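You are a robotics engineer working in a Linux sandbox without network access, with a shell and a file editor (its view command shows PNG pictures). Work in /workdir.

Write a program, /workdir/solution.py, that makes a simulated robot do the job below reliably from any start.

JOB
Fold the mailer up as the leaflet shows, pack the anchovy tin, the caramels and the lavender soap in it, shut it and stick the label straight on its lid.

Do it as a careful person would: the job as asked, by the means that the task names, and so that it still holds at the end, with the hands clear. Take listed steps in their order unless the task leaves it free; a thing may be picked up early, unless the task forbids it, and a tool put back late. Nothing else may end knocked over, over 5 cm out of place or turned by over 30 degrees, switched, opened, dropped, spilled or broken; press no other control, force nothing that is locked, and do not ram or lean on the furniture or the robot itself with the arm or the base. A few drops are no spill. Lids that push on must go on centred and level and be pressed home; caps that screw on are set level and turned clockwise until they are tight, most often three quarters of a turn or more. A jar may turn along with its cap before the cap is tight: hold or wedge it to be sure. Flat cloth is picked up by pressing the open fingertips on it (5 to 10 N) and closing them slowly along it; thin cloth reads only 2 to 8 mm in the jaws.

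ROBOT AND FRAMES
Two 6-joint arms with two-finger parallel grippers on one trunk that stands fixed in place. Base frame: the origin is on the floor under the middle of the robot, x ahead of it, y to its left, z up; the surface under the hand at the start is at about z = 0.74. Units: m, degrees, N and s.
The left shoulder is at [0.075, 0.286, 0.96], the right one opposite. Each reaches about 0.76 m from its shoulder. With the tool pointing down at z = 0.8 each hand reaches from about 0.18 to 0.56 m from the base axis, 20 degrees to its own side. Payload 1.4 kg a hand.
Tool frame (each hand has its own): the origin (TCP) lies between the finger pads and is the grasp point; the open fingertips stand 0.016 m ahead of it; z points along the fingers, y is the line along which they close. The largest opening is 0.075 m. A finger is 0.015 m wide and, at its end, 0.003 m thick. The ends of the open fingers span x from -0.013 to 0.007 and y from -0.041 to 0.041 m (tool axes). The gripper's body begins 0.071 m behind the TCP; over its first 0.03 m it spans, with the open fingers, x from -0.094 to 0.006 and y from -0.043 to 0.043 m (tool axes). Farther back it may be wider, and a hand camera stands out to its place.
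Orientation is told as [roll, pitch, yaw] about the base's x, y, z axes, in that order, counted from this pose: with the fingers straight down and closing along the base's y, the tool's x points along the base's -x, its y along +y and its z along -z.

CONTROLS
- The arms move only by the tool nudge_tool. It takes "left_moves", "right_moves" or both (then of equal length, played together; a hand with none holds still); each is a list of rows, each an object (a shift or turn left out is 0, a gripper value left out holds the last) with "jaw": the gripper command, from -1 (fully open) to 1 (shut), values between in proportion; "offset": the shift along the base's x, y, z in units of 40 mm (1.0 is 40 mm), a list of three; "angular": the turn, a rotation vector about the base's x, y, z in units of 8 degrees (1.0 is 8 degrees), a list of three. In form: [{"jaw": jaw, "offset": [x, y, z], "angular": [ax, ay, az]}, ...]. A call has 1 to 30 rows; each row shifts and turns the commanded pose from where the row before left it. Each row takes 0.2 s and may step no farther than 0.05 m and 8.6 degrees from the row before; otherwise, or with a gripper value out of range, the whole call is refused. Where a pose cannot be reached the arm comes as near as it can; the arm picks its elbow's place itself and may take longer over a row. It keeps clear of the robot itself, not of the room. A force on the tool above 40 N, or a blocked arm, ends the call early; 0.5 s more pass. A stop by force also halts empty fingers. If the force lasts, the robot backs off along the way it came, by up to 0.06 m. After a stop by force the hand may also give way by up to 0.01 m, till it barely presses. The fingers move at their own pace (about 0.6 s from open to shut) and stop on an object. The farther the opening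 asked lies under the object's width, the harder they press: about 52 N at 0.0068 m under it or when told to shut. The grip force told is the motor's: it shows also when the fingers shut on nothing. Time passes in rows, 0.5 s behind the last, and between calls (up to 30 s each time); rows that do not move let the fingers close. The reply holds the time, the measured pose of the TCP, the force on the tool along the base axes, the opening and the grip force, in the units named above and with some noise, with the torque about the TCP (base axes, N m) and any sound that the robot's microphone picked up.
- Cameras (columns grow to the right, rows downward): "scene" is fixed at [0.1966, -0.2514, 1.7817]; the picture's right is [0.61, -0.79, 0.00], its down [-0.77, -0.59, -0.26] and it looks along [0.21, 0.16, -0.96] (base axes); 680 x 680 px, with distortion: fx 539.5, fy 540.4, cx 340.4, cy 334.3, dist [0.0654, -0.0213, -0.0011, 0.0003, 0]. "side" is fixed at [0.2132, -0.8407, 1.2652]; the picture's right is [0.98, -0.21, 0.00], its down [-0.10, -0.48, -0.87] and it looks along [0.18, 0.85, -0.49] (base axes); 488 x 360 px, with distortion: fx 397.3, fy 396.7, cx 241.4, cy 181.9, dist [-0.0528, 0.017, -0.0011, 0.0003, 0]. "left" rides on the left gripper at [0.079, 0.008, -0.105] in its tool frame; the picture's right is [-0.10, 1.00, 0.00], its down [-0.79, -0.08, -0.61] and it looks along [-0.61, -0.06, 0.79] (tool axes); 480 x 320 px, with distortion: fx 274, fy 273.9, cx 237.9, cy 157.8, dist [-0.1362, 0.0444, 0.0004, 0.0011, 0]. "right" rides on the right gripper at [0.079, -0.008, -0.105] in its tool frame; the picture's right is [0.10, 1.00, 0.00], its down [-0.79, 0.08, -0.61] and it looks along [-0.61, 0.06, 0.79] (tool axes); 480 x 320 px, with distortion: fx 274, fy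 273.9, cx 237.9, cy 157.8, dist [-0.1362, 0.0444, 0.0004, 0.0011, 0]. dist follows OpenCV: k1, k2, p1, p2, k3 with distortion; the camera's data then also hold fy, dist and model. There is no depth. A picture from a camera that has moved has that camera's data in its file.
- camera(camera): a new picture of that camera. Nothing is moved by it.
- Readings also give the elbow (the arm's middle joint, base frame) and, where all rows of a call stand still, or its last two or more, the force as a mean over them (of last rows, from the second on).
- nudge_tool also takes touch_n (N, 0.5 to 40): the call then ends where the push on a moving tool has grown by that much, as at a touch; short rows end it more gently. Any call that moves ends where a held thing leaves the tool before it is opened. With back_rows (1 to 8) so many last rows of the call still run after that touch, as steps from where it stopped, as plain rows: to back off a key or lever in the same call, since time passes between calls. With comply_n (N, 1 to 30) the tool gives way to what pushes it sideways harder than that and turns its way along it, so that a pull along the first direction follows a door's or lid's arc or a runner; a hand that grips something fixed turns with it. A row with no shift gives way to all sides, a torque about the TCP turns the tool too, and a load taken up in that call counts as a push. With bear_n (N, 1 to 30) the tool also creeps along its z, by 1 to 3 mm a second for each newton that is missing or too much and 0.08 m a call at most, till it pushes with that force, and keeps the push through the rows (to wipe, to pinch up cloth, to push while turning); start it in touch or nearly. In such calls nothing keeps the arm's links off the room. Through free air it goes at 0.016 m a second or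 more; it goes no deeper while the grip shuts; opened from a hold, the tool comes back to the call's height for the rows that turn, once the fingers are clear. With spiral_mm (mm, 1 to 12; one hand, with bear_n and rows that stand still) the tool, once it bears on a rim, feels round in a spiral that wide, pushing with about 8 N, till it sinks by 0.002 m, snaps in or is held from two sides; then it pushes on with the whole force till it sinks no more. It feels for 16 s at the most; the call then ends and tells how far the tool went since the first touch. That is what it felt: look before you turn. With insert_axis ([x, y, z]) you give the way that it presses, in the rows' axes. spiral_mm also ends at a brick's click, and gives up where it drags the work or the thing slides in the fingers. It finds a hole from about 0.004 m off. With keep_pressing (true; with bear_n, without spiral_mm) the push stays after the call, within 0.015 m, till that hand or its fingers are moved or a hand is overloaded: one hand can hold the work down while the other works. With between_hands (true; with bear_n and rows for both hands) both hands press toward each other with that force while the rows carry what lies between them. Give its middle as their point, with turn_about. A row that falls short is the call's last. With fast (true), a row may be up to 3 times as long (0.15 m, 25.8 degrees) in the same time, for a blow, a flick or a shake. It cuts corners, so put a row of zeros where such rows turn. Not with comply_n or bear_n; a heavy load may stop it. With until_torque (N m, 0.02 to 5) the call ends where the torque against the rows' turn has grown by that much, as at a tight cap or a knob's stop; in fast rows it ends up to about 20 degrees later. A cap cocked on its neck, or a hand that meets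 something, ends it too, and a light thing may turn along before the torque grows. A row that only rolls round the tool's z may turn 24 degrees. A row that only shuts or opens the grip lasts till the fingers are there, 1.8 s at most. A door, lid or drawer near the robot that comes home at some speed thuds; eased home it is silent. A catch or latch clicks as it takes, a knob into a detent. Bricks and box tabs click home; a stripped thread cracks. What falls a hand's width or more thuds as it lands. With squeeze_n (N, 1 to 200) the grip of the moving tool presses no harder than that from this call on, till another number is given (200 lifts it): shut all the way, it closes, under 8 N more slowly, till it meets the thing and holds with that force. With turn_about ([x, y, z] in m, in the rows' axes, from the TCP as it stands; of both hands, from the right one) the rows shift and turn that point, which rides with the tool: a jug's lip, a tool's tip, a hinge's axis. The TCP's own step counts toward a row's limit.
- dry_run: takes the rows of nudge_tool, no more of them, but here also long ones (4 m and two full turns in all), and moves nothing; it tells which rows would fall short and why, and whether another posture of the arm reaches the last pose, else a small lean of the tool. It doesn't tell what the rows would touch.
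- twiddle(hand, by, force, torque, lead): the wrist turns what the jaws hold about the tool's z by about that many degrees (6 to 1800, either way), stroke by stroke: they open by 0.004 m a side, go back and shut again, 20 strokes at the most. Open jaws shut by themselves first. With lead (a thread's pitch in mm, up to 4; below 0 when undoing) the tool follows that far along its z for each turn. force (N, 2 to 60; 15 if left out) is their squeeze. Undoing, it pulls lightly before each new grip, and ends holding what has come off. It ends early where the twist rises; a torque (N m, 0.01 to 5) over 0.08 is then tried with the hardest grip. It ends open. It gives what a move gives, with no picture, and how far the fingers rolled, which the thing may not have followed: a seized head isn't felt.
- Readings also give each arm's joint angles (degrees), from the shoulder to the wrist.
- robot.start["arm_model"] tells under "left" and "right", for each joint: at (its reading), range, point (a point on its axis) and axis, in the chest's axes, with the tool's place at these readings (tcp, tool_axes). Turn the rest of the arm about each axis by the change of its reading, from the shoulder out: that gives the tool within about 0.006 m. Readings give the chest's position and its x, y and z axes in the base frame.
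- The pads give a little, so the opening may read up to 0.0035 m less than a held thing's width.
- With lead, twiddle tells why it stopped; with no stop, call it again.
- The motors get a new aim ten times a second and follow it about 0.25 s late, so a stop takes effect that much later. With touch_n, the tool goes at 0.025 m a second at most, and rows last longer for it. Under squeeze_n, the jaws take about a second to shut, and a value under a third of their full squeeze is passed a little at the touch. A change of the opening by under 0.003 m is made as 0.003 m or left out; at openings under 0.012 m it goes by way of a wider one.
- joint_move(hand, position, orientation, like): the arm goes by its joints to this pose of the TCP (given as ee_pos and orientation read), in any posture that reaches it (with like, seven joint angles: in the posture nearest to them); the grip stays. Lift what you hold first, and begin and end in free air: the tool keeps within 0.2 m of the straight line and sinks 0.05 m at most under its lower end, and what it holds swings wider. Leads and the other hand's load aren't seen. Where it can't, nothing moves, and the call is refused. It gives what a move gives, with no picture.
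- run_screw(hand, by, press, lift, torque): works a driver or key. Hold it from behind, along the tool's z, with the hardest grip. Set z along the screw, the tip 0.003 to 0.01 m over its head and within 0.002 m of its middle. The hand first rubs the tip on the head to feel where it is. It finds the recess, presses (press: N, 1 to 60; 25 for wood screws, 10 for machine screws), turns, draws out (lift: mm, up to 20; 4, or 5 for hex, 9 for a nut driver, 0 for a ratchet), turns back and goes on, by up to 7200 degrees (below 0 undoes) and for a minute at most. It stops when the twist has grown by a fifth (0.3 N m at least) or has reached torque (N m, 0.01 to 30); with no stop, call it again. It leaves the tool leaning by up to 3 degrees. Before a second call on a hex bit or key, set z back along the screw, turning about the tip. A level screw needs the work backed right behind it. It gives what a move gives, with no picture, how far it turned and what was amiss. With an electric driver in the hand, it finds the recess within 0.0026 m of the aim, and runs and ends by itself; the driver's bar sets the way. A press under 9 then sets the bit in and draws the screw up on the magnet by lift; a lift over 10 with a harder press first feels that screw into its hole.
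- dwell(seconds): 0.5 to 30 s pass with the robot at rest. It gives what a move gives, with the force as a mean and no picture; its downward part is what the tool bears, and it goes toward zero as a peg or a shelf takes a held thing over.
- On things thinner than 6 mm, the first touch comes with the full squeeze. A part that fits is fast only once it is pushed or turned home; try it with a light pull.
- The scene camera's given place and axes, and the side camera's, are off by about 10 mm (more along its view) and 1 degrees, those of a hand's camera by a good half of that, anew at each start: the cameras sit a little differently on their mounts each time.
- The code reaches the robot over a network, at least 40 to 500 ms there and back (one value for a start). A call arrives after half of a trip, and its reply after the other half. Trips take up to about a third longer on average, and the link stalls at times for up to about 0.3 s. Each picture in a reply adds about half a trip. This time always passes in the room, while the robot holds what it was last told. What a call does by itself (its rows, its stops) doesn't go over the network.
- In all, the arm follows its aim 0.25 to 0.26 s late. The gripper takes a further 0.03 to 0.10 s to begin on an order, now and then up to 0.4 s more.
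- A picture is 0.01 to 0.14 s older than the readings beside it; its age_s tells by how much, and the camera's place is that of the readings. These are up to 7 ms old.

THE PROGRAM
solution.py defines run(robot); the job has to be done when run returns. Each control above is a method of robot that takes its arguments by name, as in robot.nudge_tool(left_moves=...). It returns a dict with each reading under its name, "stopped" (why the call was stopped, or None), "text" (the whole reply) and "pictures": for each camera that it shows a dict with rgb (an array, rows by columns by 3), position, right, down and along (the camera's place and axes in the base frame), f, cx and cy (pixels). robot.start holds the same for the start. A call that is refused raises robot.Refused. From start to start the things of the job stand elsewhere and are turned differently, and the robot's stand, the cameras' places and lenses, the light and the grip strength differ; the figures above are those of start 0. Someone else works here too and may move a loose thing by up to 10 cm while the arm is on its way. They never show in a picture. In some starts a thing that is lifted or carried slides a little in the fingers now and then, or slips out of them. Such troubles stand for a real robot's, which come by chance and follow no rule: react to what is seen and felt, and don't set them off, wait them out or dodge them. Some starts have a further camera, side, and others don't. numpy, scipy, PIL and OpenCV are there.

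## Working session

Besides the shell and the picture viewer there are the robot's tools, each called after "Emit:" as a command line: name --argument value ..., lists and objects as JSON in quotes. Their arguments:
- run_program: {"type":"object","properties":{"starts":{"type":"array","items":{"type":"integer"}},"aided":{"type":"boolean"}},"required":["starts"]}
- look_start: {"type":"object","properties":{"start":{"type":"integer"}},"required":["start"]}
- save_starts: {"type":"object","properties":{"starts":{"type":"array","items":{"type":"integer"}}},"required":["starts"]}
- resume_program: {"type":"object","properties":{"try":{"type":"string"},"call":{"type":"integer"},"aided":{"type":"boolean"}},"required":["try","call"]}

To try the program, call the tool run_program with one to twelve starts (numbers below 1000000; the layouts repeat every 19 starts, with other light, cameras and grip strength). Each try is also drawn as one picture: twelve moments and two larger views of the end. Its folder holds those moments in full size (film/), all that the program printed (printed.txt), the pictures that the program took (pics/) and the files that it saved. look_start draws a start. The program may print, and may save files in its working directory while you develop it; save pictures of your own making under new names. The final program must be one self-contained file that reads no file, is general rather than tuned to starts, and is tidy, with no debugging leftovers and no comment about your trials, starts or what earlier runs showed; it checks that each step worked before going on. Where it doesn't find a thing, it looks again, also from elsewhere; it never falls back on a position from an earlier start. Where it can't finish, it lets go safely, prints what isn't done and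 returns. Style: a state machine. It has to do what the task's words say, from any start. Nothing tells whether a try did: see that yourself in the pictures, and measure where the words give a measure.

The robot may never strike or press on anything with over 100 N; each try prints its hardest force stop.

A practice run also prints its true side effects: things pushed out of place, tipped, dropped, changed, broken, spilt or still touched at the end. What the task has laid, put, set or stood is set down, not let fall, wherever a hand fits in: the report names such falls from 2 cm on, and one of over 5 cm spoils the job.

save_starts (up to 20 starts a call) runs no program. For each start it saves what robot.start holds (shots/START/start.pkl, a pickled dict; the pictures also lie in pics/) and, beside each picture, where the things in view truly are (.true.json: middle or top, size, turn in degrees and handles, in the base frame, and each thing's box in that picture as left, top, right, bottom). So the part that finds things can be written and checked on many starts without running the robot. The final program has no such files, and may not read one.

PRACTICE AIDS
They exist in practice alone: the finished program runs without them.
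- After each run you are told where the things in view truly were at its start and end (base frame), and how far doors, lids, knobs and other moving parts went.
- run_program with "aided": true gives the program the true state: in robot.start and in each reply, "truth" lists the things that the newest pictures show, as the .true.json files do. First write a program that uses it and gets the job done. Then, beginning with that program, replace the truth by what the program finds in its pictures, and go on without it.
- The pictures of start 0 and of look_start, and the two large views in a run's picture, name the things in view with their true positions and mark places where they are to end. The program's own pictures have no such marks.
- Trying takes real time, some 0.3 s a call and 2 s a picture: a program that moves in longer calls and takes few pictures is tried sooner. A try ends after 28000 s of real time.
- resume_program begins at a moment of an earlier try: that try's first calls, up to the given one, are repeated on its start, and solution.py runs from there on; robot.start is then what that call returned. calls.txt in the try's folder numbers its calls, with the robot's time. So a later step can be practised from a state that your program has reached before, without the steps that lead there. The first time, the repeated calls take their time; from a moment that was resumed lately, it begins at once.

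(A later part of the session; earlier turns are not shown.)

```bash
cd /workdir; ls; ls src dev runs | head -120; wc -l src/*.py dev/*.py; cat solution.py
```

```text
dev
pics
runs
shots
solution.py
src
start0
dev:
__pycache__
aid.py
an1.py
an2.py
an3.py
an4.py
an5.py
an6.py
an7.py
cal5.pkl
cal5.py
check.py
coll.py
coll2.py
crop.py
devrun.py
dry.py
exp_walls.py
hh.pkl
hhfit.pkl
kin.py
lib_dev.py
mont.py
o_back.py
o_ear.py
o_hold.py
opt.py
ov.py
rig.py
t1.py
t10.py
t11.py
t2.py
t3.py
t4.py
t5.py
t6.py
t7.py
t8.py
t9.py
vis0.py

runs:
002_start6
003_start5
004_start5
005_start5
006_start5
007_start5
008_start5
009_start5
010_start5
011_start5
012_start5
013_start5
014_start5
015_start5
016_start5
017_start5
018_start5
019_start5
020_start5
021_start5
022_start5
023_start5
024_start5
025_start5
026_start5
027_start5
028_start5
029_start5
030_start5
031_start5
032_start5
033_start5
034_start5
035_start5
036_start5
037_start5
038_start5
039_start5
040_start5
041_start5
042_start5
043_start5
044_start5

src:
a_motion.py
b_mailer.py
d_fold.py
  373 src/a_motion.py
   51 src/b_mailer.py
  387 src/d_fold.py
   31 dev/aid.py
   13 dev/an1.py
   17 dev/an2.py
   22 dev/an3.py
   36 dev/an4.py
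   22 dev/an5.py
   15 dev/an6.py
   14 dev/an7.py
   23 dev/cal5.py
   63 dev/check.py
   53 dev/coll.py
   10 dev/coll2.py
    7 dev/crop.py
   46 dev/devrun.py
   54 dev/dry.py
   13 dev/exp_walls.py
   53 dev/kin.py
   24 dev/lib_dev.py
   17 dev/mont.py
   34 dev/o_back.py
   25 dev/o_ear.py
   19 dev/o_hold.py
   14 dev/opt.py
   17 dev/ov.py
   48 dev/rig.py
   11 dev/t1.py
   28 dev/t10.py
   12 dev/t11.py
   23 dev/t2.py
   16 dev/t3.py
   21 dev/t4.py
    6 dev/t5.py
    4 dev/t6.py
    9 dev/t7.py
   18 dev/t8.py
   25 dev/t9.py
   83 dev/vis0.py
 1757 total
import sys; sys.path.insert(0,'/workdir/dev')
from aid import *
def run(robot):
    QUIET[0]=True
    f,hs,spy=resume(robot,41,388)
    try:
        h='right';s=-1
        def T(t):
            r=hs.reply;A=[spy.truth['mailer right '+n]['now'] for n in ('outer wall','wall top','inner wall')]
            P=folded(dict(zip(('right outer','right top','right inner'),A)))['right inner']
            print(spy.n,t,r['right_opening'],r['right_grip_force'],A,'tab',place(P,[0,-0.2298,CARD/2])[1:]*1e3,'tip',place(inverse(f.box),hs[h].tip)[1:]*1e3,[x for x in r["text"].split(chr(10)) if not x.startswith(("left","right","chest","clock"))])
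        def P(y,z=0.013): return f.at([-0.008,s*y,z],aim(0,24,0))
        for o in (0.023,0.020,0.017,0.014,0.011):
            hs.go(h,P(0.0995-o/2),jaw=jaws_at(o),rest=3,squeeze_n=30);T('o')
        keep(f)
        hs.go(h,P(0.095),jaw=SHUT,rest=3);T('shut')
        hs.press(h,-10*UP,4);T('down')
        for F in (15,8,4,2):
            hs.grip(h,SHUT,squeeze_n=F);hs.call('dwell',seconds=0.5);T(f'F{F}')
        hs.press(h,0*UP,3)
        hs.grip(h,jaws_at(0.016),squeeze_n=200);T('open')
        for k in range(3): hs.call('dwell',seconds=10);T('wait')
    except Trouble as e: print('TROUBLE',e)
    finally: spy.save()
```

```bash
cd /workdir; cat src/a_motion.py src/b_mailer.py
```

```text
import numpy as np
import cv2
from scipy.optimize import least_squares
from scipy.spatial.transform import Rotation

HANDS = ("left", "right")
SIDE = {"left": 1.0, "right": -1.0}
TABLE = 0.74
OPEN, SHUT = -1.0, 1.0


class Trouble(Exception):
    """A step that could not be done."""


# ---------------------------------------------------------------- geometry

def unit(v):
    v = np.asarray(v, float)
    return v / np.linalg.norm(v)


def turn(v):
    """Rotation matrix of a rotation vector."""
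    return cv2.Rodrigues(np.asarray(v, float))[0]


def rx(degrees):
    return turn([np.radians(degrees), 0, 0])


def ry(degrees):
    return turn([0, np.radians(degrees), 0])


def rz(degrees):
    return turn([0, 0, np.radians(degrees)])


def frame(p=(0, 0, 0), R=np.eye(3)):
    T = np.eye(4)
    T[:3, :3] = R
    T[:3, 3] = p
    return T


def inverse(T):
    return frame(-T[:3, :3].T @ T[:3, 3], T[:3, :3].T)


def place(T, points):
    return np.asarray(points, float) @ T[:3, :3].T + T[:3, 3]


def gap(A, B):
    """Shift and rotation vector that lead from pose B to pose A."""
    R = A[:3, :3] @ B[:3, :3].T
    axis = np.array([R[2, 1] - R[1, 2], R[0, 2] - R[2, 0], R[1, 0] - R[0, 1]]) / 2
    sine = np.sqrt(axis @ axis)
    angle = np.arctan2(sine, (np.trace(R) - 1) / 2)
    if angle > 3.0:
        return np.r_[A[:3, 3] - B[:3, 3], Rotation.from_matrix(R).as_rotvec()]
    return np.r_[A[:3, 3] - B[:3, 3], axis * (angle / sine if sine > 1e-9 else 1.0)]


def moved(T, step):
    return frame(T[:3, 3] + step[:3], turn(step[3:]) @ T[:3, :3])


def shifted(T, shift):
    return frame(T[:3, 3] + shift, T[:3, :3])


def wrap(degrees, period=360.0):
    return (degrees + period / 2) % period - period / 2


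def heading(T):
    return np.degrees(np.arctan2(T[1, 0], T[0, 0]))


def on_table(x, y, yaw):
    return frame([x, y, TABLE], rz(yaw))


DOWN = np.diag([-1.0, 1.0, -1.0])
TIP = np.array([0.001, 0.0, 0.016])


def aim(yaw=0.0, ahead=0.0, leftward=0.0):
    """Tool axes: fingers down, turned by yaw, then swung so that they point ahead and to the left."""
    return turn(np.radians([leftward, -ahead, 0])) @ rz(yaw) @ DOWN


def tip_at(point, R, tip=TIP):
    """The tool pose that puts a point of the tool, by default its tip, on a point."""
    return frame(np.asarray(point, float) - R @ tip, R)


def attitude(R):
    """The angles of aim that give these tool axes."""
    axis = np.cross([0, 0, -1.0], R[:, 2])
    sine = np.linalg.norm(axis)
    swing = axis * (np.arctan2(sine, -R[2, 2]) / sine if sine > 1e-9 else 1.0)
    return np.array([heading(turn(-swing) @ R @ DOWN), -np.degrees(swing[1]), np.degrees(swing[0])])


def line(A, B, step=0.03, swing=5.0):
    """Poses from A to B with the tip on a straight line; the wrist never turns round the back."""
    a, b = place(A, TIP), place(B, TIP)
    first, change = attitude(A[:3, :3]), attitude(B[:3, :3]) - attitude(A[:3, :3])
    n = int(max(1, np.ceil(np.linalg.norm(b - a) / step), np.ceil(np.linalg.norm(change * [0.7, 1, 1]) / swing)))
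    return [tip_at(a + (b - a) * k / n, aim(*(first + change * k / n))) for k in range(1, n + 1)]


# ---------------------------------------------------------------- arms

JOINTS = [0, 1, 3, 4, 5, 6]
FRICTION = np.radians([0.35, 1.35, 1.15, 0.85, 0.8, 0.85])
SAG = np.radians([0.0, 0.0, 0.3, -0.1, 0.0, 0.0])
STIFFNESS = np.array([80.0, 80, 80, 10, 10, 10])
WRIST_SAG = np.radians([0, 0, 0, 1.0, 1.5, 0])
# Errors of an arm: joint zeros, gear ratios, give under weight, backlash, foot, camera mount.
ERROR_SIZES = np.r_[[0.03] * 6, [0.012] * 6, [0, 0.002, 0.003, 0.01, 0.01, 0], [0.002] * 6,
                    [0.003] * 3, [0.006] * 3, [0.005] * 3, [0.01] * 3] + 1e-9


class Arm:
    """Kinematics of one arm, its calibration, and the state of its command."""

    contact = TIP

    def __init__(self, name, start):
        model, chest = start["arm_model"][name], np.array(start["chest position"])
        self.name = name
        self.zero = np.radians(model["at"])[JOINTS]
        self.limits = np.radians(model["range"])[JOINTS]
        self.points = np.array(model["point"])[JOINTS] + chest
        self.axes = np.array([unit(model["axis"][j]) for j in JOINTS])
        self.tool = frame(model["tcp"] + chest, Rotation.from_matrix(np.transpose(model["tool_axes"])).as_matrix())
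        self.middle = np.radians([30, 35, 85, 55, 90, 0])
        self.errors = np.zeros(len(ERROR_SIZES))
        self.lead = np.c_[-SAG, FRICTION]
        self.doubt = np.tile(np.eye(2) * np.radians(0.4) ** 2, (6, 1, 1))
        self.read(start)
        self.restart()

    def chain(self, q):
        R, t = np.eye(3), np.zeros(3)
        points, axes = np.empty((6, 3)), np.empty((6, 3))
        for j in range(6):
            points[j], axes[j] = R @ self.points[j] + t, R @ self.axes[j]
            R = R @ turn(self.axes[j] * (q[j] - self.zero[j]))
            t = points[j] - R @ self.points[j]
        return frame(t, R) @ self.tool, points, axes

    def jacobian(self, q):
        T, points, axes = self.chain(q)
        r = T[:3, 3] - points
        return T, np.vstack([(axes[:, [1, 2, 0]] * r[:, [2, 0, 1]] - axes[:, [2, 0, 1]] * r[:, [1, 2, 0]]).T, axes.T])

    def weight(self, q):
        """Rough torque of the arm's weight about each joint."""
        T, points, axes = self.chain(q)
        centres = np.vstack([points[0], (points[1:5] + points[2:6]) / 2, place(T, [-0.035, 0, -0.11])])
        masses = 9.81 * np.array([0, 1.4, 1.0, 0.45, 0.4, 0.7])
        moments = np.cumsum((centres * masses[:, None])[::-1], 0)[::-1] - points * np.cumsum(masses[::-1])[::-1, None]
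        return axes[:, 1] * moments[:, 0] - axes[:, 0] * moments[:, 1]

    def joint_errors(self, errors, q, weight, play):
        return errors[:6] + errors[6:12] * (q - self.middle) + errors[12:18] * weight + errors[18:24] * play

    def true_pose(self, errors, q, weight, play):
        foot = frame(errors[24:27], turn(errors[27:30]))
        return foot @ self.chain(q + self.joint_errors(errors, q, weight, play))[0]

    def solve(self, T, q):
        """Joint readings, near q, at which the tool truly has the pose T; None if there are none."""
        e = self.errors
        T = inverse(frame(e[24:27], turn(e[27:30]))) @ T
        scale = np.array([1, 1, 1, 0.2, 0.2, 0.2])
        q = q + self.joint_errors(e, q, self.weight(q), 0)
        for _ in range(30):
            now, J = self.jacobian(q)
            miss, J = gap(T, now) * scale, J * scale[:, None]
            if miss @ miss < 1e-9:
                return q - self.joint_errors(e, q - e[:6], self.weight(q), 0)
            dq = np.linalg.solve(J.T @ J + 1e-6 * np.eye(6), J.T @ miss)
            q = q + dq * min(1.0, 0.4 / np.abs(dq).max())
        return None

    def room(self, q):
        """Degrees left to the nearest joint limit, or to the stretched elbow."""
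        if q is None:
            return -90.0
        return np.degrees(min((q - self.limits[:, 0]).min(), (self.limits[:, 1] - q).min(), q[2] - np.radians(28)))

    def read(self, reply):
        R = Rotation.from_euler("xyz", reply[self.name + "_orientation"], degrees=True).as_matrix() @ DOWN
        self.read_pose = frame(reply[self.name + "_ee_pos"], R)
        q = np.radians(reply[self.name + "_joint angles"])[JOINTS]
        T, J = self.jacobian(q)
        trust = np.array([10, 10, 10, 1, 1, 1.0])
        J = J * trust[:, None]
        self.q = q + np.linalg.solve(J.T @ J + np.eye(6), J.T @ (gap(self.read_pose, T) * trust))
        self.opening = reply[self.name + "_opening"]
        self.force = np.array(reply[self.name + "_ft_force"])

    @property
    def pose(self):
        return self.true_pose(self.errors, self.q, self.weight(self.q), self.play)

    @property
    def tip(self):
        return place(self.pose, TIP)

    def restart(self):
        """Take the command to stand where the arm is."""
        self.command, self.goal_q = self.read_pose.copy(), self.q.copy()
        self.play, self.push, self.before = np.zeros(6), np.zeros(3), self.q.copy()
        self.goal = self.pose

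    def wanted(self):
        return self.goal_q - self.errors[18:24] * self.play

    def order(self):
        """The command that leads the joints by their friction, their sag and the push that is asked."""
        q = self.wanted()
        lead = self.lead[:, 0] + self.play * self.lead[:, 1] - WRIST_SAG * self.weight(q)
        return self.chain(q + lead + self.levers(q).T @ self.push / STIFFNESS)[0]

    def levers(self, q):
        T, points, axes = self.chain(q)
        return np.cross(axes, place(T, self.contact) - points).T

    def felt(self):
        """The force with which the tip pushes, from how far the joints are held back."""
        levers = self.levers(self.q)
        torque = (self.wanted() - self.q) * STIFFNESS + levers.T @ self.push
        trust = 1 / (FRICTION * STIFFNESS)
        return np.linalg.lstsq(levers.T * trust[:, None], torque * trust, rcond=None)[0]

    def plan(self, path, push=None):
        """The commands for a path of true poses; push is one force to ramp to, or one for each pose."""
        push = np.zeros(3) if push is None else np.asarray(push, float)
        pushes = push if push.ndim == 2 else np.linspace(self.push, push, len(path) + 1)[1:]
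        joints, q = [], self.goal_q
        for T in path:
            q = self.solve(T, q)
            if self.room(q) < 1.5:
                raise Trouble(f"the {self.name} hand can't reach {np.round(T[:3, 3], 3)}")
            joints.append(q)
        commands = []
        for T, q, self.push in zip(path, joints, pushes):
            self.play = np.clip(self.play + (q - self.goal_q) / np.radians(0.15), -1, 1)
            self.goal, self.goal_q = T, q
            commands.append(self.order())
        return commands

    def learn(self):
        """After a move in free air: refine by how much each joint has to be led."""
        miss, went = self.wanted() - self.q, self.q - self.before
        drift = np.radians(0.04 + 0.15 * min(1.0, np.abs(went).max() / 0.3)) ** 2
        for j in range(6):
            self.doubt[j] += np.eye(2) * drift
            sliding = went[j] * self.play[j] > np.radians(0.15)
            if abs(self.play[j]) > 0.9 and (sliding or miss[j] * self.play[j] > 0) and abs(miss[j]) < 0.05:
                row = np.array([1.0, self.play[j]])
                gain = self.doubt[j] @ row / (row @ self.doubt[j] @ row + np.radians(0.13) ** 2)
                self.lead[j] += gain * miss[j]
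                self.doubt[j] -= np.outer(gain, row @ self.doubt[j])

    def correct(self):
        """The command that takes up what the joints still lack."""
        miss = self.wanted() - self.q
        self.play = np.where(np.abs(miss) > np.radians([0.1, 0.15, 0.15, 0.25, 0.25, 0.4]), np.sign(miss), self.play)
        return self.order()

    def miss(self):
        return gap(self.goal, self.pose)


class Hands:
    """Moves both arms along paths of true tool poses."""

    def __init__(self, robot):
        self.robot = robot
        self.arms = {h: Arm(h, robot.start) for h in HANDS}
        self.reply = robot.start
        self.heard = ""

    def __getitem__(self, hand):
        return self.arms[hand]

    def call(self, tool, **arguments):
        reply = getattr(self.robot, tool)(**arguments)
        if "left_ee_pos" in reply:
            self.reply = reply
            self.heard += str(reply.get("sound", ""))
            for arm in self.arms.values():
                arm.read(reply)
        return reply

    def send(self, commands, jaws=None, free=False, **options):
        """Play lists of commands, one for each hand that moves; free says that they end in free air."""
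        for h in commands:
            self[h].before = self[h].q.copy()
        count = max(len(c) for c in commands.values())
        rows = {h: [] for h in commands}
        for k in range(count):
            steps = {h: gap(c[min(k, len(c) - 1)], self[h].command) for h, c in commands.items()}
            parts = int(max(max(np.linalg.norm(s[:3]) / 0.048, np.linalg.norm(s[3:]) / 0.145) for s in steps.values())) + 1
            for h, s in steps.items():
                row = {"offset": (s[:3] / parts / 0.04).tolist(), "angular": (np.degrees(s[3:]) / parts / 8).tolist()}
                if jaws and jaws.get(h) is not None:
                    values = np.atleast_1d(jaws[h])
                    row["jaw"] = float(values[min(k, len(values) - 1)])
                rows[h] += [row] * parts
                self[h].command = moved(self[h].command, s)
        for k in range(0, len(next(iter(rows.values()))), 30):
            reply = self.call("nudge_tool", **{h + "_moves": r[k:k + 30] for h, r in rows.items()}, **options)
            if reply["stopped"]:
                for h in rows:
                    self[h].restart()
                return reply["stopped"]
            if "out of reach" in reply["text"]:
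                for h in rows:
                    self[h].restart()
                raise Trouble("an arm fell short of its path")
        if free:
            for h in rows:
                self[h].learn()
        return None

    def follow(self, paths, jaws=None, rest=0, pushes=None, **options):
        commands = {h: self[h].plan(path, (pushes or {}).get(h)) for h, path in paths.items()}
        return self.send({h: c + c[-1:] * rest for h, c in commands.items()}, jaws, **options)

    def go(self, hand, *poses, step=0.03, jaw=None, rest=0, push=None, **options):
        """Straight lines through the poses."""
        path = [self[hand].goal]
        for T in poses:
            path += line(path[-1], T, step)
        return self.follow({hand: path[1:]}, {hand: jaw}, rest, {hand: push}, **options)

    def press(self, hand, push, rows=3):
        """Stay, and push with this force."""
        return self.follow({hand: [self[hand].goal] * rows}, pushes={hand: push})

    def settle(self, hand, within=0.0012, tries=3):
        """In free air: correct the command till the tip is where it should be."""
        arm = self[hand]
        for _ in range(tries):
            miss = arm.miss()
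            if np.linalg.norm(miss[:3]) < within and np.linalg.norm(miss[3:]) < 0.015:
                break
            self.send({hand: [arm.correct()] * 2}, free=True)

    def limber(self):
        """Rock all joints a little, to learn their friction."""
        middle = {h: self[h].goal_q.copy() for h in HANDS}
        for sign in (1, -1, 1, -1):
            paths = {}
            for h, arm in self.arms.items():
                end = middle[h] + sign * np.radians([2, 2, -2, 2, 2, 2])
                paths[h] = [arm.true_pose(arm.errors, q, arm.weight(q), 0) for q in np.linspace(arm.goal_q, end, 5)[1:]]
            self.follow(paths, rest=1, free=True)

    def grip(self, hand, jaw, **options):
        return self.send({hand: [self[hand].command] * 2}, {hand: jaw}, **options)

    def picture(self, camera):
        return self.call("camera", camera=camera)["pictures"][camera]


# ---------------------------------------------------------------- the mailer
# Its own frame: origin under the middle of the floor panel, x toward the lid, y to the left, z up.

CARD = 0.0028
UP = np.array([0.0, 0.0, 1.0])


def mirrored(half):
    return half + [(x, -y) for x, y in half[::-1]]


def cut_blank():
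    """Each panel as (parent, point on its crease, direction away from the crease, outline on the flat blank)."""
    notch = [(-120.8 + 11 * np.cos(a), 11 * np.sin(a)) for a in np.radians([22, 56, 90])]
    tuck = [(236.8, 81.5), (274, 81.5), (286, 77), (292.8, 62)]
    ear = [(61, 95), (61, 148), (103.5, 148), (117.8, 122.5), (119, 95)]
    wing = [(124, 87.5), (128, 100), (136.8, 112), (173.5, 140), (210.5, 140), (229.5, 87.5)]
    panels = {
        "floor": (None, (0, 0), (1, 0), mirrored([(-59, 98.3), (59, 98.3)])),
        "front": ("floor", (-59, 0), (-1, 0), mirrored(notch + [(-120.8, 95), (-59, 95)])),
        "back": ("floor", (59, 0), (1, 0), mirrored([(59, 95), (122.2, 95)])),
        "lid": ("back", (122.2, 0), (1, 0), mirrored([(122.2, 87.5), (236.8, 87.5)])),
        "tuck": ("lid", (236.8, 0), (1, 0), mirrored(tuck)),
    }
    for hand, s in SIDE.items():
        sided = {
            "front ear": ("front", 95, [(-x, y) for x, y in ear]),
            "back ear": ("back", 95, ear),
            "wing": ("lid", 87.5, wing),
            "outer": ("floor", 98.3, [(-59.8, 98.3), (-59.8, 161.3), (59.8, 161.3), (59.8, 98.3)]),
            "top": (hand + " outer", 161.3, [(-56, 161.3), (-56, 168.2), (56, 168.2), (56, 161.3)]),
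            "inner": (hand + " top", 168.2, [(-56, 168.2), (-53, 227), (53, 227), (56, 168.2)]),
        }
        for name, (parent, crease, outline) in sided.items():
            panels[f"{hand} {name}"] = (parent, (0, s * crease), (0, s), [(x, s * y) for x, y in outline])
    return {name: (parent, np.r_[np.array(point) / 1000, CARD / 2], np.r_[out, 0.0], np.array(outline) / 1000)
            for name, (parent, point, out, outline) in panels.items()}


PANELS = cut_blank()


def folded(angles):
    """For each panel, the pose that takes points of the flat blank to their folded place."""
    poses = {None: np.eye(4)}
    for name, (parent, point, out, _) in PANELS.items():
        R = turn(np.array([out[1], -out[0], 0]) * np.radians(angles.get(name, 0.0)))
        poses[name] = poses[parent] @ frame(point - R @ point, R)
    return poses
```

```bash
cd /workdir; cat src/d_fold.py
```

```text
# ---------------------------------------------------------------- folding

AHEAD, LEFT = np.array([1.0, 0.0, 0.0]), np.array([0.0, 1.0, 0.0])
SPINE = np.array([0.007, 0.0, 0.016])  # the end of the fingers' straight edge


PRY_OPENING = 0.075
OTHER = {"left": "right", "right": "left"}


def jaws_at(opening):
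    return 1 - 2 * opening / 0.075


def pad(R, facing, opening=PRY_OPENING):
    """The inner corner of that fingertip whose pad faces the given way."""
    return SPINE - np.array([0, opening / 2, 0]) * np.sign(R[:, 1] @ facing)


def sided(hand, yaw, ahead, leftward):
    """Tool axes as given for work on the left side, mirrored for the right."""
    return aim(SIDE[hand] * yaw, ahead, SIDE[hand] * leftward)


def on_panel(panel, angles, x, y, off=0.0):
    """Where a point of a panel's outer face lies, or a point this far off it."""
    return place(folded(angles)[panel], [x, y, -off])


def behind_edge(T, edge, R, tip, depth):
    """The tool pose in which a finger lies against an edge of the panel T and reaches behind it."""
    along = R[:, 2] - max(0.0, R[:, 2] @ T[:3, 2]) * T[:3, 2]
    return tip_at(place(T, edge) + depth * unit(along), R, tip)


class Folder:
    """The moves that fold the mailer; all places are in the mailer's frame."""

    def __init__(self, hands):
        self.hands = hands
        self.box = np.eye(4)
        self.angles = {}

    def at(self, point, R, tip=TIP):
        return self.box @ tip_at(point, R, tip)

    def way(self, vector):
        return self.box[:3, :3] @ np.asarray(vector, float)

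    def rise(self, hand, height):
        goal = self.hands[hand].goal
        self.hands.go(hand, shifted(goal, UP * max(0.0, TABLE + height - place(goal, TIP)[2])))

    def travel(self, hand, pose, height, jaw=None):
        """To a pose, by way of a height over the table."""
        self.rise(hand, height)
        above = shifted(pose, UP * max(0.0, TABLE + height - place(pose, TIP)[2]))
        self.hands.go(hand, above, pose, jaw=jaw, rest=1, free=True)

    def park(self, hand, height=0.12):
        s = SIDE[hand]
        self.travel(hand, tip_at([0.33, s * 0.25, TABLE + height], aim(0, 5, 0)), height)

    def hold(self, hand, x, y, R, force=20.0, height=0.08):
        """Press the mailer down with the shut fingers."""
        self.travel(hand, self.at([x, y, 0.015], R), height, SHUT)
        self.bear(hand, x, y, R, force)

    def bear(self, hand, x, y, R, force):
        self.hands.go(hand, self.at([x, y, CARD], R), step=0.005, push=-3 * UP)
        self.hands.press(hand, -force * UP)

    def let_go(self, hand, height=0.08):
        """Ease the push, and draw the fingers back along their length."""
        arm = self.hands[hand]
        self.hands.press(hand, -2 * UP)
        here = arm.pose
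        back = -here[:3, 2] / max(0.5, -here[2, 2])
        self.hands.go(hand, shifted(here, 0.012 * UP), step=0.006)
        self.hands.go(hand, shifted(here, 0.012 * UP + (height - 0.012) * back))

    def reach_edge(self, hand, edge, inward, R, force):
        """Set an open finger on the table beside a flat panel and push its pad against the cut edge.

        Gives the height at which the fingertip reads there.
        """
        arm, go = self.hands[hand], self.hands.go
        arm.contact = tip = pad(R, inward)
        go(hand, self.at(edge - 0.011 * inward + 0.008 * UP, R, tip), step=0.008, rest=1, free=True)
        go(hand, self.at(edge - 0.009 * inward, R, tip), step=0.003, push=-2.5 * UP, rest=1)
        ground = np.clip(place(arm.pose, tip)[2] - TABLE, -0.003, 0.004)
        self.trace("down", hand, tip)
        go(hand, self.at(edge - 0.008 * inward + ground * UP, R, tip), push=-1.0 * UP)
        go(hand, self.at(edge + ground * UP, R, tip), step=0.002, push=self.way(3 * inward - 1.0 * UP))
        self.hands.press(hand, self.way(force * inward - 1.5 * UP))
        self.trace("edge", hand, tip)
        return ground

    def swing(self, hand, crease, goal, station, force=0.0, most=10.0, step=6.0, gain=150.0, rows=3):
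        """Turn a crease to an angle; station(angle) gives the pose, the way the panel moves and a further push.

        The push that the crease needs is found on the way, from how far the fingertip trails.
        """
        arm, start = self.hands[hand], self.angles.get(crease, 0.0)
        marks = np.linspace(start, goal, int(abs(goal - start) / step) + 2)
        for last, mark in zip(marks, marks[1:]):
            poses, normals, pushes = zip(*[station(a) for a in np.linspace(last, mark, rows + 1)[1:]])
            self.angles[crease] = mark
            self.hands.follow({hand: [self.box @ T for T in poses]},
                              pushes={hand: [self.way(p + force * n) for p, n in zip(pushes, normals)]})
            lag = (place(arm.goal, arm.contact) - place(arm.pose, arm.contact)) @ self.way(normals[-1])
            self.trace(f"swing {mark:.0f} force {force:.1f}", hand, arm.contact)
            force = np.clip(force + gain * lag, 0.0, most)
        return force

    def set_crease(self, hand, crease, station, force, seconds=8.0):
        """Hold a fold till it has set, and ease it back to where it will rest."""
        fold = self.angles[crease]
        self.hands.call("dwell", seconds=seconds)
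        self.trace("held", hand, self.hands[hand].contact)
        rest = 0.62 * (fold - 5)
        angles = np.linspace(fold, rest - 4, int((fold - rest) / 6) + 2)[1:]
        poses, normals, _ = zip(*[station(a) for a in angles])
        self.angles[crease] = rest
        self.hands.follow({hand: [self.box @ T for T in poses]}, pushes={hand: [
            self.way(n) * force * max(0.0, (a - rest) / (fold - rest) - 0.3) for a, n in zip(angles, normals)]})
        self.trace("eased", hand, self.hands[hand].contact)

    def leave(self, hand, away, distance=0.04):
        """Move off a panel, and back along the fingers."""
        arm = self.hands[hand]
        off = shifted(arm.goal, self.way(away))
        self.hands.go(hand, off, shifted(off, -distance * off[:3, 2]), step=0.015)
        arm.contact = TIP

    # ------------------------------------------------------------ front and back

    def crease_walls(self, back=72.0, front=70.0):
        """Crease the back wall by lifting all that lies before it, and the front wall on the way down."""
        edge, ground = np.array([-0.1208, -0.036, 0.0]), 0.0

        def prying(a):
            T, R = inverse(folded({"back": a})["back"]), aim(97, 5, 15)
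            return tip_at(place(T, edge) + ground * UP, R, pad(R, AHEAD)), T[:3, 2], 8 * T[:3, 0]

        def resting(a):
            T, R = inverse(folded({"back": a})["back"]), aim(92, 24, 24)
            return behind_edge(T, edge, R, pad(R, AHEAD), 0.018), T[:3, 2], T[:3, 0] * np.interp(a, [20, 50], [2.5, 0])

        self.travel("right", self.box @ shifted(prying(0)[0], [-0.012, 0, 0.03]), 0.06, OPEN)
        self.hold("left", 0.092, 0.02, aim(-72, -5, -40), 20)
        self.look()
        self.lifted = True
        ground = self.reach_edge("right", edge, AHEAD, prying(0)[0][:3, :3], 8)
        self.hands.press("right", self.way(8 * AHEAD + 0.5 * UP), 3)
        self.swing("right", "back", 4, prying, 0.5, gain=0, step=4, rows=4)
        self.swing("right", "back", 34, prying, 1.5, most=3, step=6, gain=50, rows=4)
        self.hands.call("dwell", seconds=3)
        self.swing("right", "back", 10, prying, 0.0, gain=0, step=12, rows=5)
        self.leave("right", [-0.012, 0, 0], 0.0)
        self.look()
        self.hands.go("right", self.box @ shifted(resting(8)[0], [-0.02, 0, 0]), step=0.01, rest=1, free=True)
        self.hands["right"].contact = pad(resting(8)[0][:3, :3], AHEAD)
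        self.hands.go("right", self.box @ resting(8)[0], step=0.004, push=self.way(resting(8)[2]))
        self.angles["back"] = 8.0
        self.hands.press("left", -14 * UP)
        force = self.swing("right", "back", back, resting, 1.0, most=3, step=8, gain=50, rows=4)
        self.set_crease("right", "back", resting, force, 6)

        rest = self.angles["back"]
        self.let_go("left", 0.06)

        def on_floor(a):
            R = aim(np.interp(a, [10, 35], [-20, -65]), 0, -32)
            return self.at(place(inverse(folded({"back": a})["back"]), [0.015, 0.02, CARD + 0.001]), R)

        self.hands.go("left", shifted(on_floor(rest), 0.02 * UP), on_floor(rest), step=0.015, rest=1)
        self.trace("over", "left")
        down = np.linspace(rest, 7, 12)
        self.hands.follow({"left": [on_floor(a) for a in down], "right": [self.box @ resting(a - 1)[0] for a in down]})
        self.trace("tipped", "right", self.hands["right"].contact)
        self.lifted, self.angles["front"] = False, 20.0
        station = self.front_station(edge[1])
        pose, normal, push = station(20)
        self.hands.follow({"left": line(on_floor(7), on_floor(0), 0.0012), "right": [self.box @ pose] * 5},
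                          pushes={"left": -22 * UP, "right": self.way(push + 2 * normal)})
        self.trace("pressed", "right", self.hands["right"].contact)
        self.swing("right", "front", 40, station, 2.5, most=8, step=5, gain=150)
        self.hands.press("left", -15 * UP)
        force = self.swing("right", "front", front, station, 2.5, most=5, step=8, gain=100)
        self.set_crease("right", "front", station, force, 5)
        self.leave("right", [-0.008, 0, 0], 0.03)
        self.let_go("left")

    def front_station(self, y, along=3.0, opening=PRY_OPENING):
        def station(a):
            T = folded({"front": a})["front"]
            R = aim(92, np.interp(a, [60, 110, 150], [24, 5, 0]), 24)
            return (behind_edge(T, [-0.1208, y, 0], R, pad(R, AHEAD, opening), 0.015), T[:3, 2],
                    T[:3, 0] * np.interp(a, [25, 55], [along, 0]))
        return station

    def overfold_front(self, fold):
        station = self.front_station(-0.06, 1.5, 0.04)
        rest = self.angles["front"]
        self.hold("left", 0.015, 0.075, aim(-50, 0, -35), 18, 0.10)
        start = self.box @ shifted(station(rest)[0], [-0.012, 0, 0])
        self.travel("right", start, 0.09, jaws_at(0.04))
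        self.hands["right"].contact = pad(station(rest)[0][:3, :3], AHEAD, 0.04)
        force = self.swing("right", "front", fold, station, 1.0, most=5, step=10, gain=100)
        self.set_crease("right", "front", station, force)
        self.leave("right", [-0.012, 0, 0])
        self.let_go("left")

    def overfold_back(self, fold):
        """Push the back wall over by the left wing of the lid."""
        def station(a):
            T = folded({"back": a})["back"]
            R = aim(30, np.interp(a, [45, 80], [16, 3]), np.interp(a, [60, 110], [-58, -45]))
            return behind_edge(T, [0.185, 0.14, 0], R, SPINE, np.interp(a, [35, 60], [0.016, 0.025])), T[:3, 2], np.zeros(3)

        rest = self.angles["back"]
        self.hands.go("left", tip_at([0.33, 0.25, TABLE + 0.1], aim(0, 10, -20)))
        if fold < 110:
            self.hold("right", -0.025, -0.045, aim(90, 16, 28), 15, 0.10)
        else:
            self.hold("right", -0.016, -0.15, aim(-30, 2, 39), 20, 0.10)
        start = station(rest - 6)[0]
        self.hands.go("left", self.box @ shifted(start, 0.045 * LEFT), jaw=SHUT)
        self.hands.go("left", self.box @ start, step=0.015, rest=1, free=True)
        self.trace("behind", "left", SPINE)
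        self.hands["left"].contact = SPINE
        force = self.swing("left", "back", fold, station, 0.5, most=3, step=8, gain=60)
        self.set_crease("left", "back", station, force)
        pose, normal, _ = station(self.angles["back"] - 6)
        self.hands.go("left", self.box @ tip_at(place(pose, TIP) + 0.05 * LEFT, aim(30, 16, -50)))
        self.hands["left"].contact = TIP
        self.let_go("right")

    # ------------------------------------------------------------ ears

    def fold_ear(self, hand, end, fold):
        """Push an ear round low down, where the push hardly moves its wall."""
        s, ear, helper = SIDE[hand], f"{hand} {end} ear", OTHER[hand]
        x, spot, lean, swings = {
            "front": (-0.075, (0.018, -0.035), (120, 2, 26), [(58, 20, -13), (60, 16, -18), (50, 16, -17)]),
            "back": (0.075, (-0.036, -0.036), (80, -5, 34), [(40, -12, -30), (52, 12, -31), (62, 20, -29)]),
        }[end]

        def station(a):
            T = folded({**self.angles, ear: a})[ear]
            R = sided(hand, *[np.interp(a, [0, 70, 145], k) for k in zip(*swings)])
            return tip_at(place(T, [x, s * 0.138, -0.005]), R), T[:3, 2], np.zeros(3)

        self.park(hand)
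        self.hold(helper, spot[0], s * spot[1], sided(hand, *lean), 22, 0.10)
        start = self.box @ station(self.angles.get(ear, 0.0) - 18)[0]
        self.travel(hand, shifted(start, self.way([0, 0.04 * s, 0.02])), 0.05, SHUT)
        self.hands.go(hand, start, step=0.012, rest=1, free=True)
        force = self.swing(hand, ear, fold, station, 0.7, most=3, step=10, gain=80)
        self.set_crease(hand, ear, station, min(force, 1.2))
        self.leave(hand, -0.012 * station(self.angles[ear])[1], 0.08)
        self.let_go(helper, 0.10)

    # ------------------------------------------------------------ sides

    def bend_side(self, hand, outer, roll):
        """Take a side strip to be bent so; gives the pose of its inner wall."""
        self.angles.update({hand + " outer": outer, hand + " top": roll / 2, hand + " inner": roll / 2})
        return folded(self.angles)[hand + " inner"]

    def hold_floor(self, hand, force=22.0):
        self.hold(hand, 0.0, SIDE[hand] * 0.035, sided(hand, -100, 9, -25), force, 0.10)

    def pry_side(self, hand):
        s, ground = SIDE[hand], 0.0
        edge, inward, R = np.array([-0.005, s * 0.227, 0.0]), -s * LEFT, sided(hand, 7, 15, -5)

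        def prying(a):
            end = place(self.bend_side(hand, 1, a), edge)
            chord = unit(np.array([edge[0], s * 0.0983, 0]) - end)
            return (tip_at(end + ground * UP, R, pad(R, inward)), s * np.cross(chord, AHEAD),
                    chord * np.interp(a, [30, 50], [9, 7]))

        self.travel(hand, self.box @ shifted(prying(0)[0], -0.012 * inward + 0.03 * UP), 0.06, OPEN)
        ground = self.reach_edge(hand, edge, inward, R, 9)
        self.hands.press(hand, self.way(9 * inward + 0.5 * UP), 3)
        self.angles["pry"] = 0.0
        self.swing(hand, "pry", 6, prying, 0.5, gain=0, step=7, rows=4)
        self.swing(hand, "pry", 44, prying, 1.5, most=3, step=8, gain=50, rows=4)
        self.hands.call("dwell", seconds=3)
        self.swing(hand, "pry", 20, prying, 0.0, gain=0, step=15, rows=5)
        self.leave(hand, -0.015 * inward, 0.0)

    def crease_side(self, hand):
        """Get a finger under the raised end of a strip, pinch it, and crease its outer wall."""
        s, arm = SIDE[hand], self.hands[hand]
        edge, inward, opening = np.array([-0.005, s * 0.227, 0.0]), -s * LEFT, 0.05
        outer, start = self.angles[hand + " outer"], self.angles[hand + " top"] + self.angles[hand + " inner"]

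        def under(k):
            T = self.bend_side(hand, outer + k * (18 - outer), start + k * (24 - start))
            R = sided(hand, 0, 15, np.interp(k, [0, 1], [-32, -42]))
            depth = min(0.03, (place(T, edge)[2] - 0.003) / -R[2, 2])
            return behind_edge(T, edge, R, pad(R, inward, opening), depth), T[:3, 2], -s * T[:3, 1] * 1.0

        def pinched(outer, roll):
            T = self.bend_side(hand, outer, roll)
            R = T[:3, :3] @ rx(-s * 90) @ aim(0, 20, 0)
            return self.box @ tip_at(place(T, [-0.002, s * 0.197, CARD / 2]), R)

        first = under(0)[0]
        self.hands.go(hand, self.box @ shifted(first, -0.025 * inward + 0.002 * UP), step=0.01, jaw=jaws_at(opening), rest=1, free=True)
        arm.contact = pad(first[:3, :3], inward, opening)
        self.hands.go(hand, self.box @ first, step=0.005, push=self.way(1.5 * inward))
        self.trace("under", hand, arm.contact)
        for k in (0.33, 0.66, 1.0):
            pose, normal, push = under(k)
            self.hands.go(hand, self.box @ pose, step=0.006, push=self.way(push + 1.2 * normal))
            self.trace("lifted", hand, arm.contact)
        arm.contact = TIP
        self.hands.go(hand, pinched(25, 27), step=0.004, jaw=SHUT, squeeze_n=20, rest=4)
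        self.trace(f"pinched {arm.opening}", hand)
        for stops in (np.linspace((25, 27), (55, 16), 8), np.linspace((55, 16), (86, 8), 8)):
            self.hands.follow({hand: [pinched(*a) for a in stops[1:]]}, pushes={hand: self.way(1.5 * inward)})
            self.trace("raised", hand)
        self.hands.call("dwell", seconds=6)
        self.trace("held", hand)
        self.hands.follow({hand: [pinched(*a) for a in np.linspace((86, 8), (50, 16), 8)[1:]]})
        self.hands.grip(hand, jaws_at(0.03), squeeze_n=200)
        self.leave(hand, np.zeros(3), 0.05)

    def straddle(self, hand, stops):
        """Lead two open fingertips along stops: each one's place outward and up (mm), then the push (N)."""
        s = SIDE[hand]

        def station(stop):
            lead, trail = np.array([[-8, s * stop[0], stop[1]], [-8, s * stop[2], stop[3]]]) / 1000
            R = rx(-s * np.degrees(np.arctan2(stop[1] - stop[3], stop[2] - stop[0]))) @ aim(0, 24, 0)
            return (self.at((lead + trail) / 2, R), jaws_at(min(0.075, np.linalg.norm(lead - trail))),
                    self.way([0, s * stop[4], stop[5]]))

        if len(stops) == 1:
            return station(stops[0])[0]
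        for last, stop in zip(stops, stops[1:]):
            poses, jaws, pushes = zip(*[station(k) for k in np.linspace(last, stop, 5)[1:]])
            self.hands.follow({hand: poses}, {hand: jaws}, pushes={hand: pushes}, squeeze_n=25)
            self.trace(f"rolled {stop[:4]} {self.hands[hand].opening} {self.hands.reply[hand + '_grip_force']}", hand)

    def roll_side(self, hand):
        """One open finger turns the inner wall over while the other backs the outer wall."""
        stops = [[178, 80, 231, 27, 0, 0], [155, 92, 208, 39, -0.5, 0.2], [120, 106, 173, 53, -1, 0.2],
                 [86, 109, 137, 54, -1.5, -0.6], [68, 100, 118, 47, -1.5, -1.8], [59, 86, 107, 45, -1, -2.3],
                 [57, 72, 102, 44, -0.5, -2.5], [54, 58, 101, 40, 0, -2.5]]
        first = self.straddle(hand, stops[:1])
        self.hands.go(hand, shifted(first, self.way([0, SIDE[hand] * 0.035, 0.02])), first, jaw=OPEN, rest=1, free=True)
        self.straddle(hand, stops)

    def draw_ears(self, hand):
        """Lay the open fingers across two ears and close them: that pulls the front and the back upright."""
        s, R, edge = SIDE[hand], sided(hand, 90, 0, -46), np.array([-0.016, 0, 0.004])
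        heights, openings = np.linspace(0.064, 0.053, 11), np.linspace(0.072, 0.032, 11)
        over = [self.at([0, s * 0.099, z], R, edge) for z in heights]
        self.hands[hand].contact = edge
        self.travel(hand, self.at([-0.03, s * 0.11, 0.11], sided(hand, 0, 22, -30)), 0.11)
        self.travel(hand, shifted(over[0], 0.012 * UP), 0.10, jaws_at(openings[0]))
        self.hands.go(hand, over[0], step=0.004, push=-2 * UP)
        self.hands.press(hand, -7 * UP)
        self.trace("on ears", hand, edge)
        self.hands.follow({hand: over[1:]}, {hand: jaws_at(openings[1:])}, rest=2, pushes={hand: -12 * UP})
        self.trace("drawn", hand, edge)

    def lock_side(self, hand, force=25):
        self.straddle(hand, [[54, 58, 101, 40, 0, -2.5], [60, 42, 100, 34, 0, -2], [69, 32, 100, 30, 0, -2]])
        last = self.straddle(hand, [[90, 22, 99.7, 22, 0, 0]])
        self.hands.go(hand, last, step=0.002, jaw=SHUT, rest=4, push=-4 * UP, squeeze_n=force)
        self.trace(f"pinched {self.hands[hand].opening}", hand)

    lifted = False

    def look(self):
        pass

    def trace(self, text, hand=None, tip=TIP):
        pass
```

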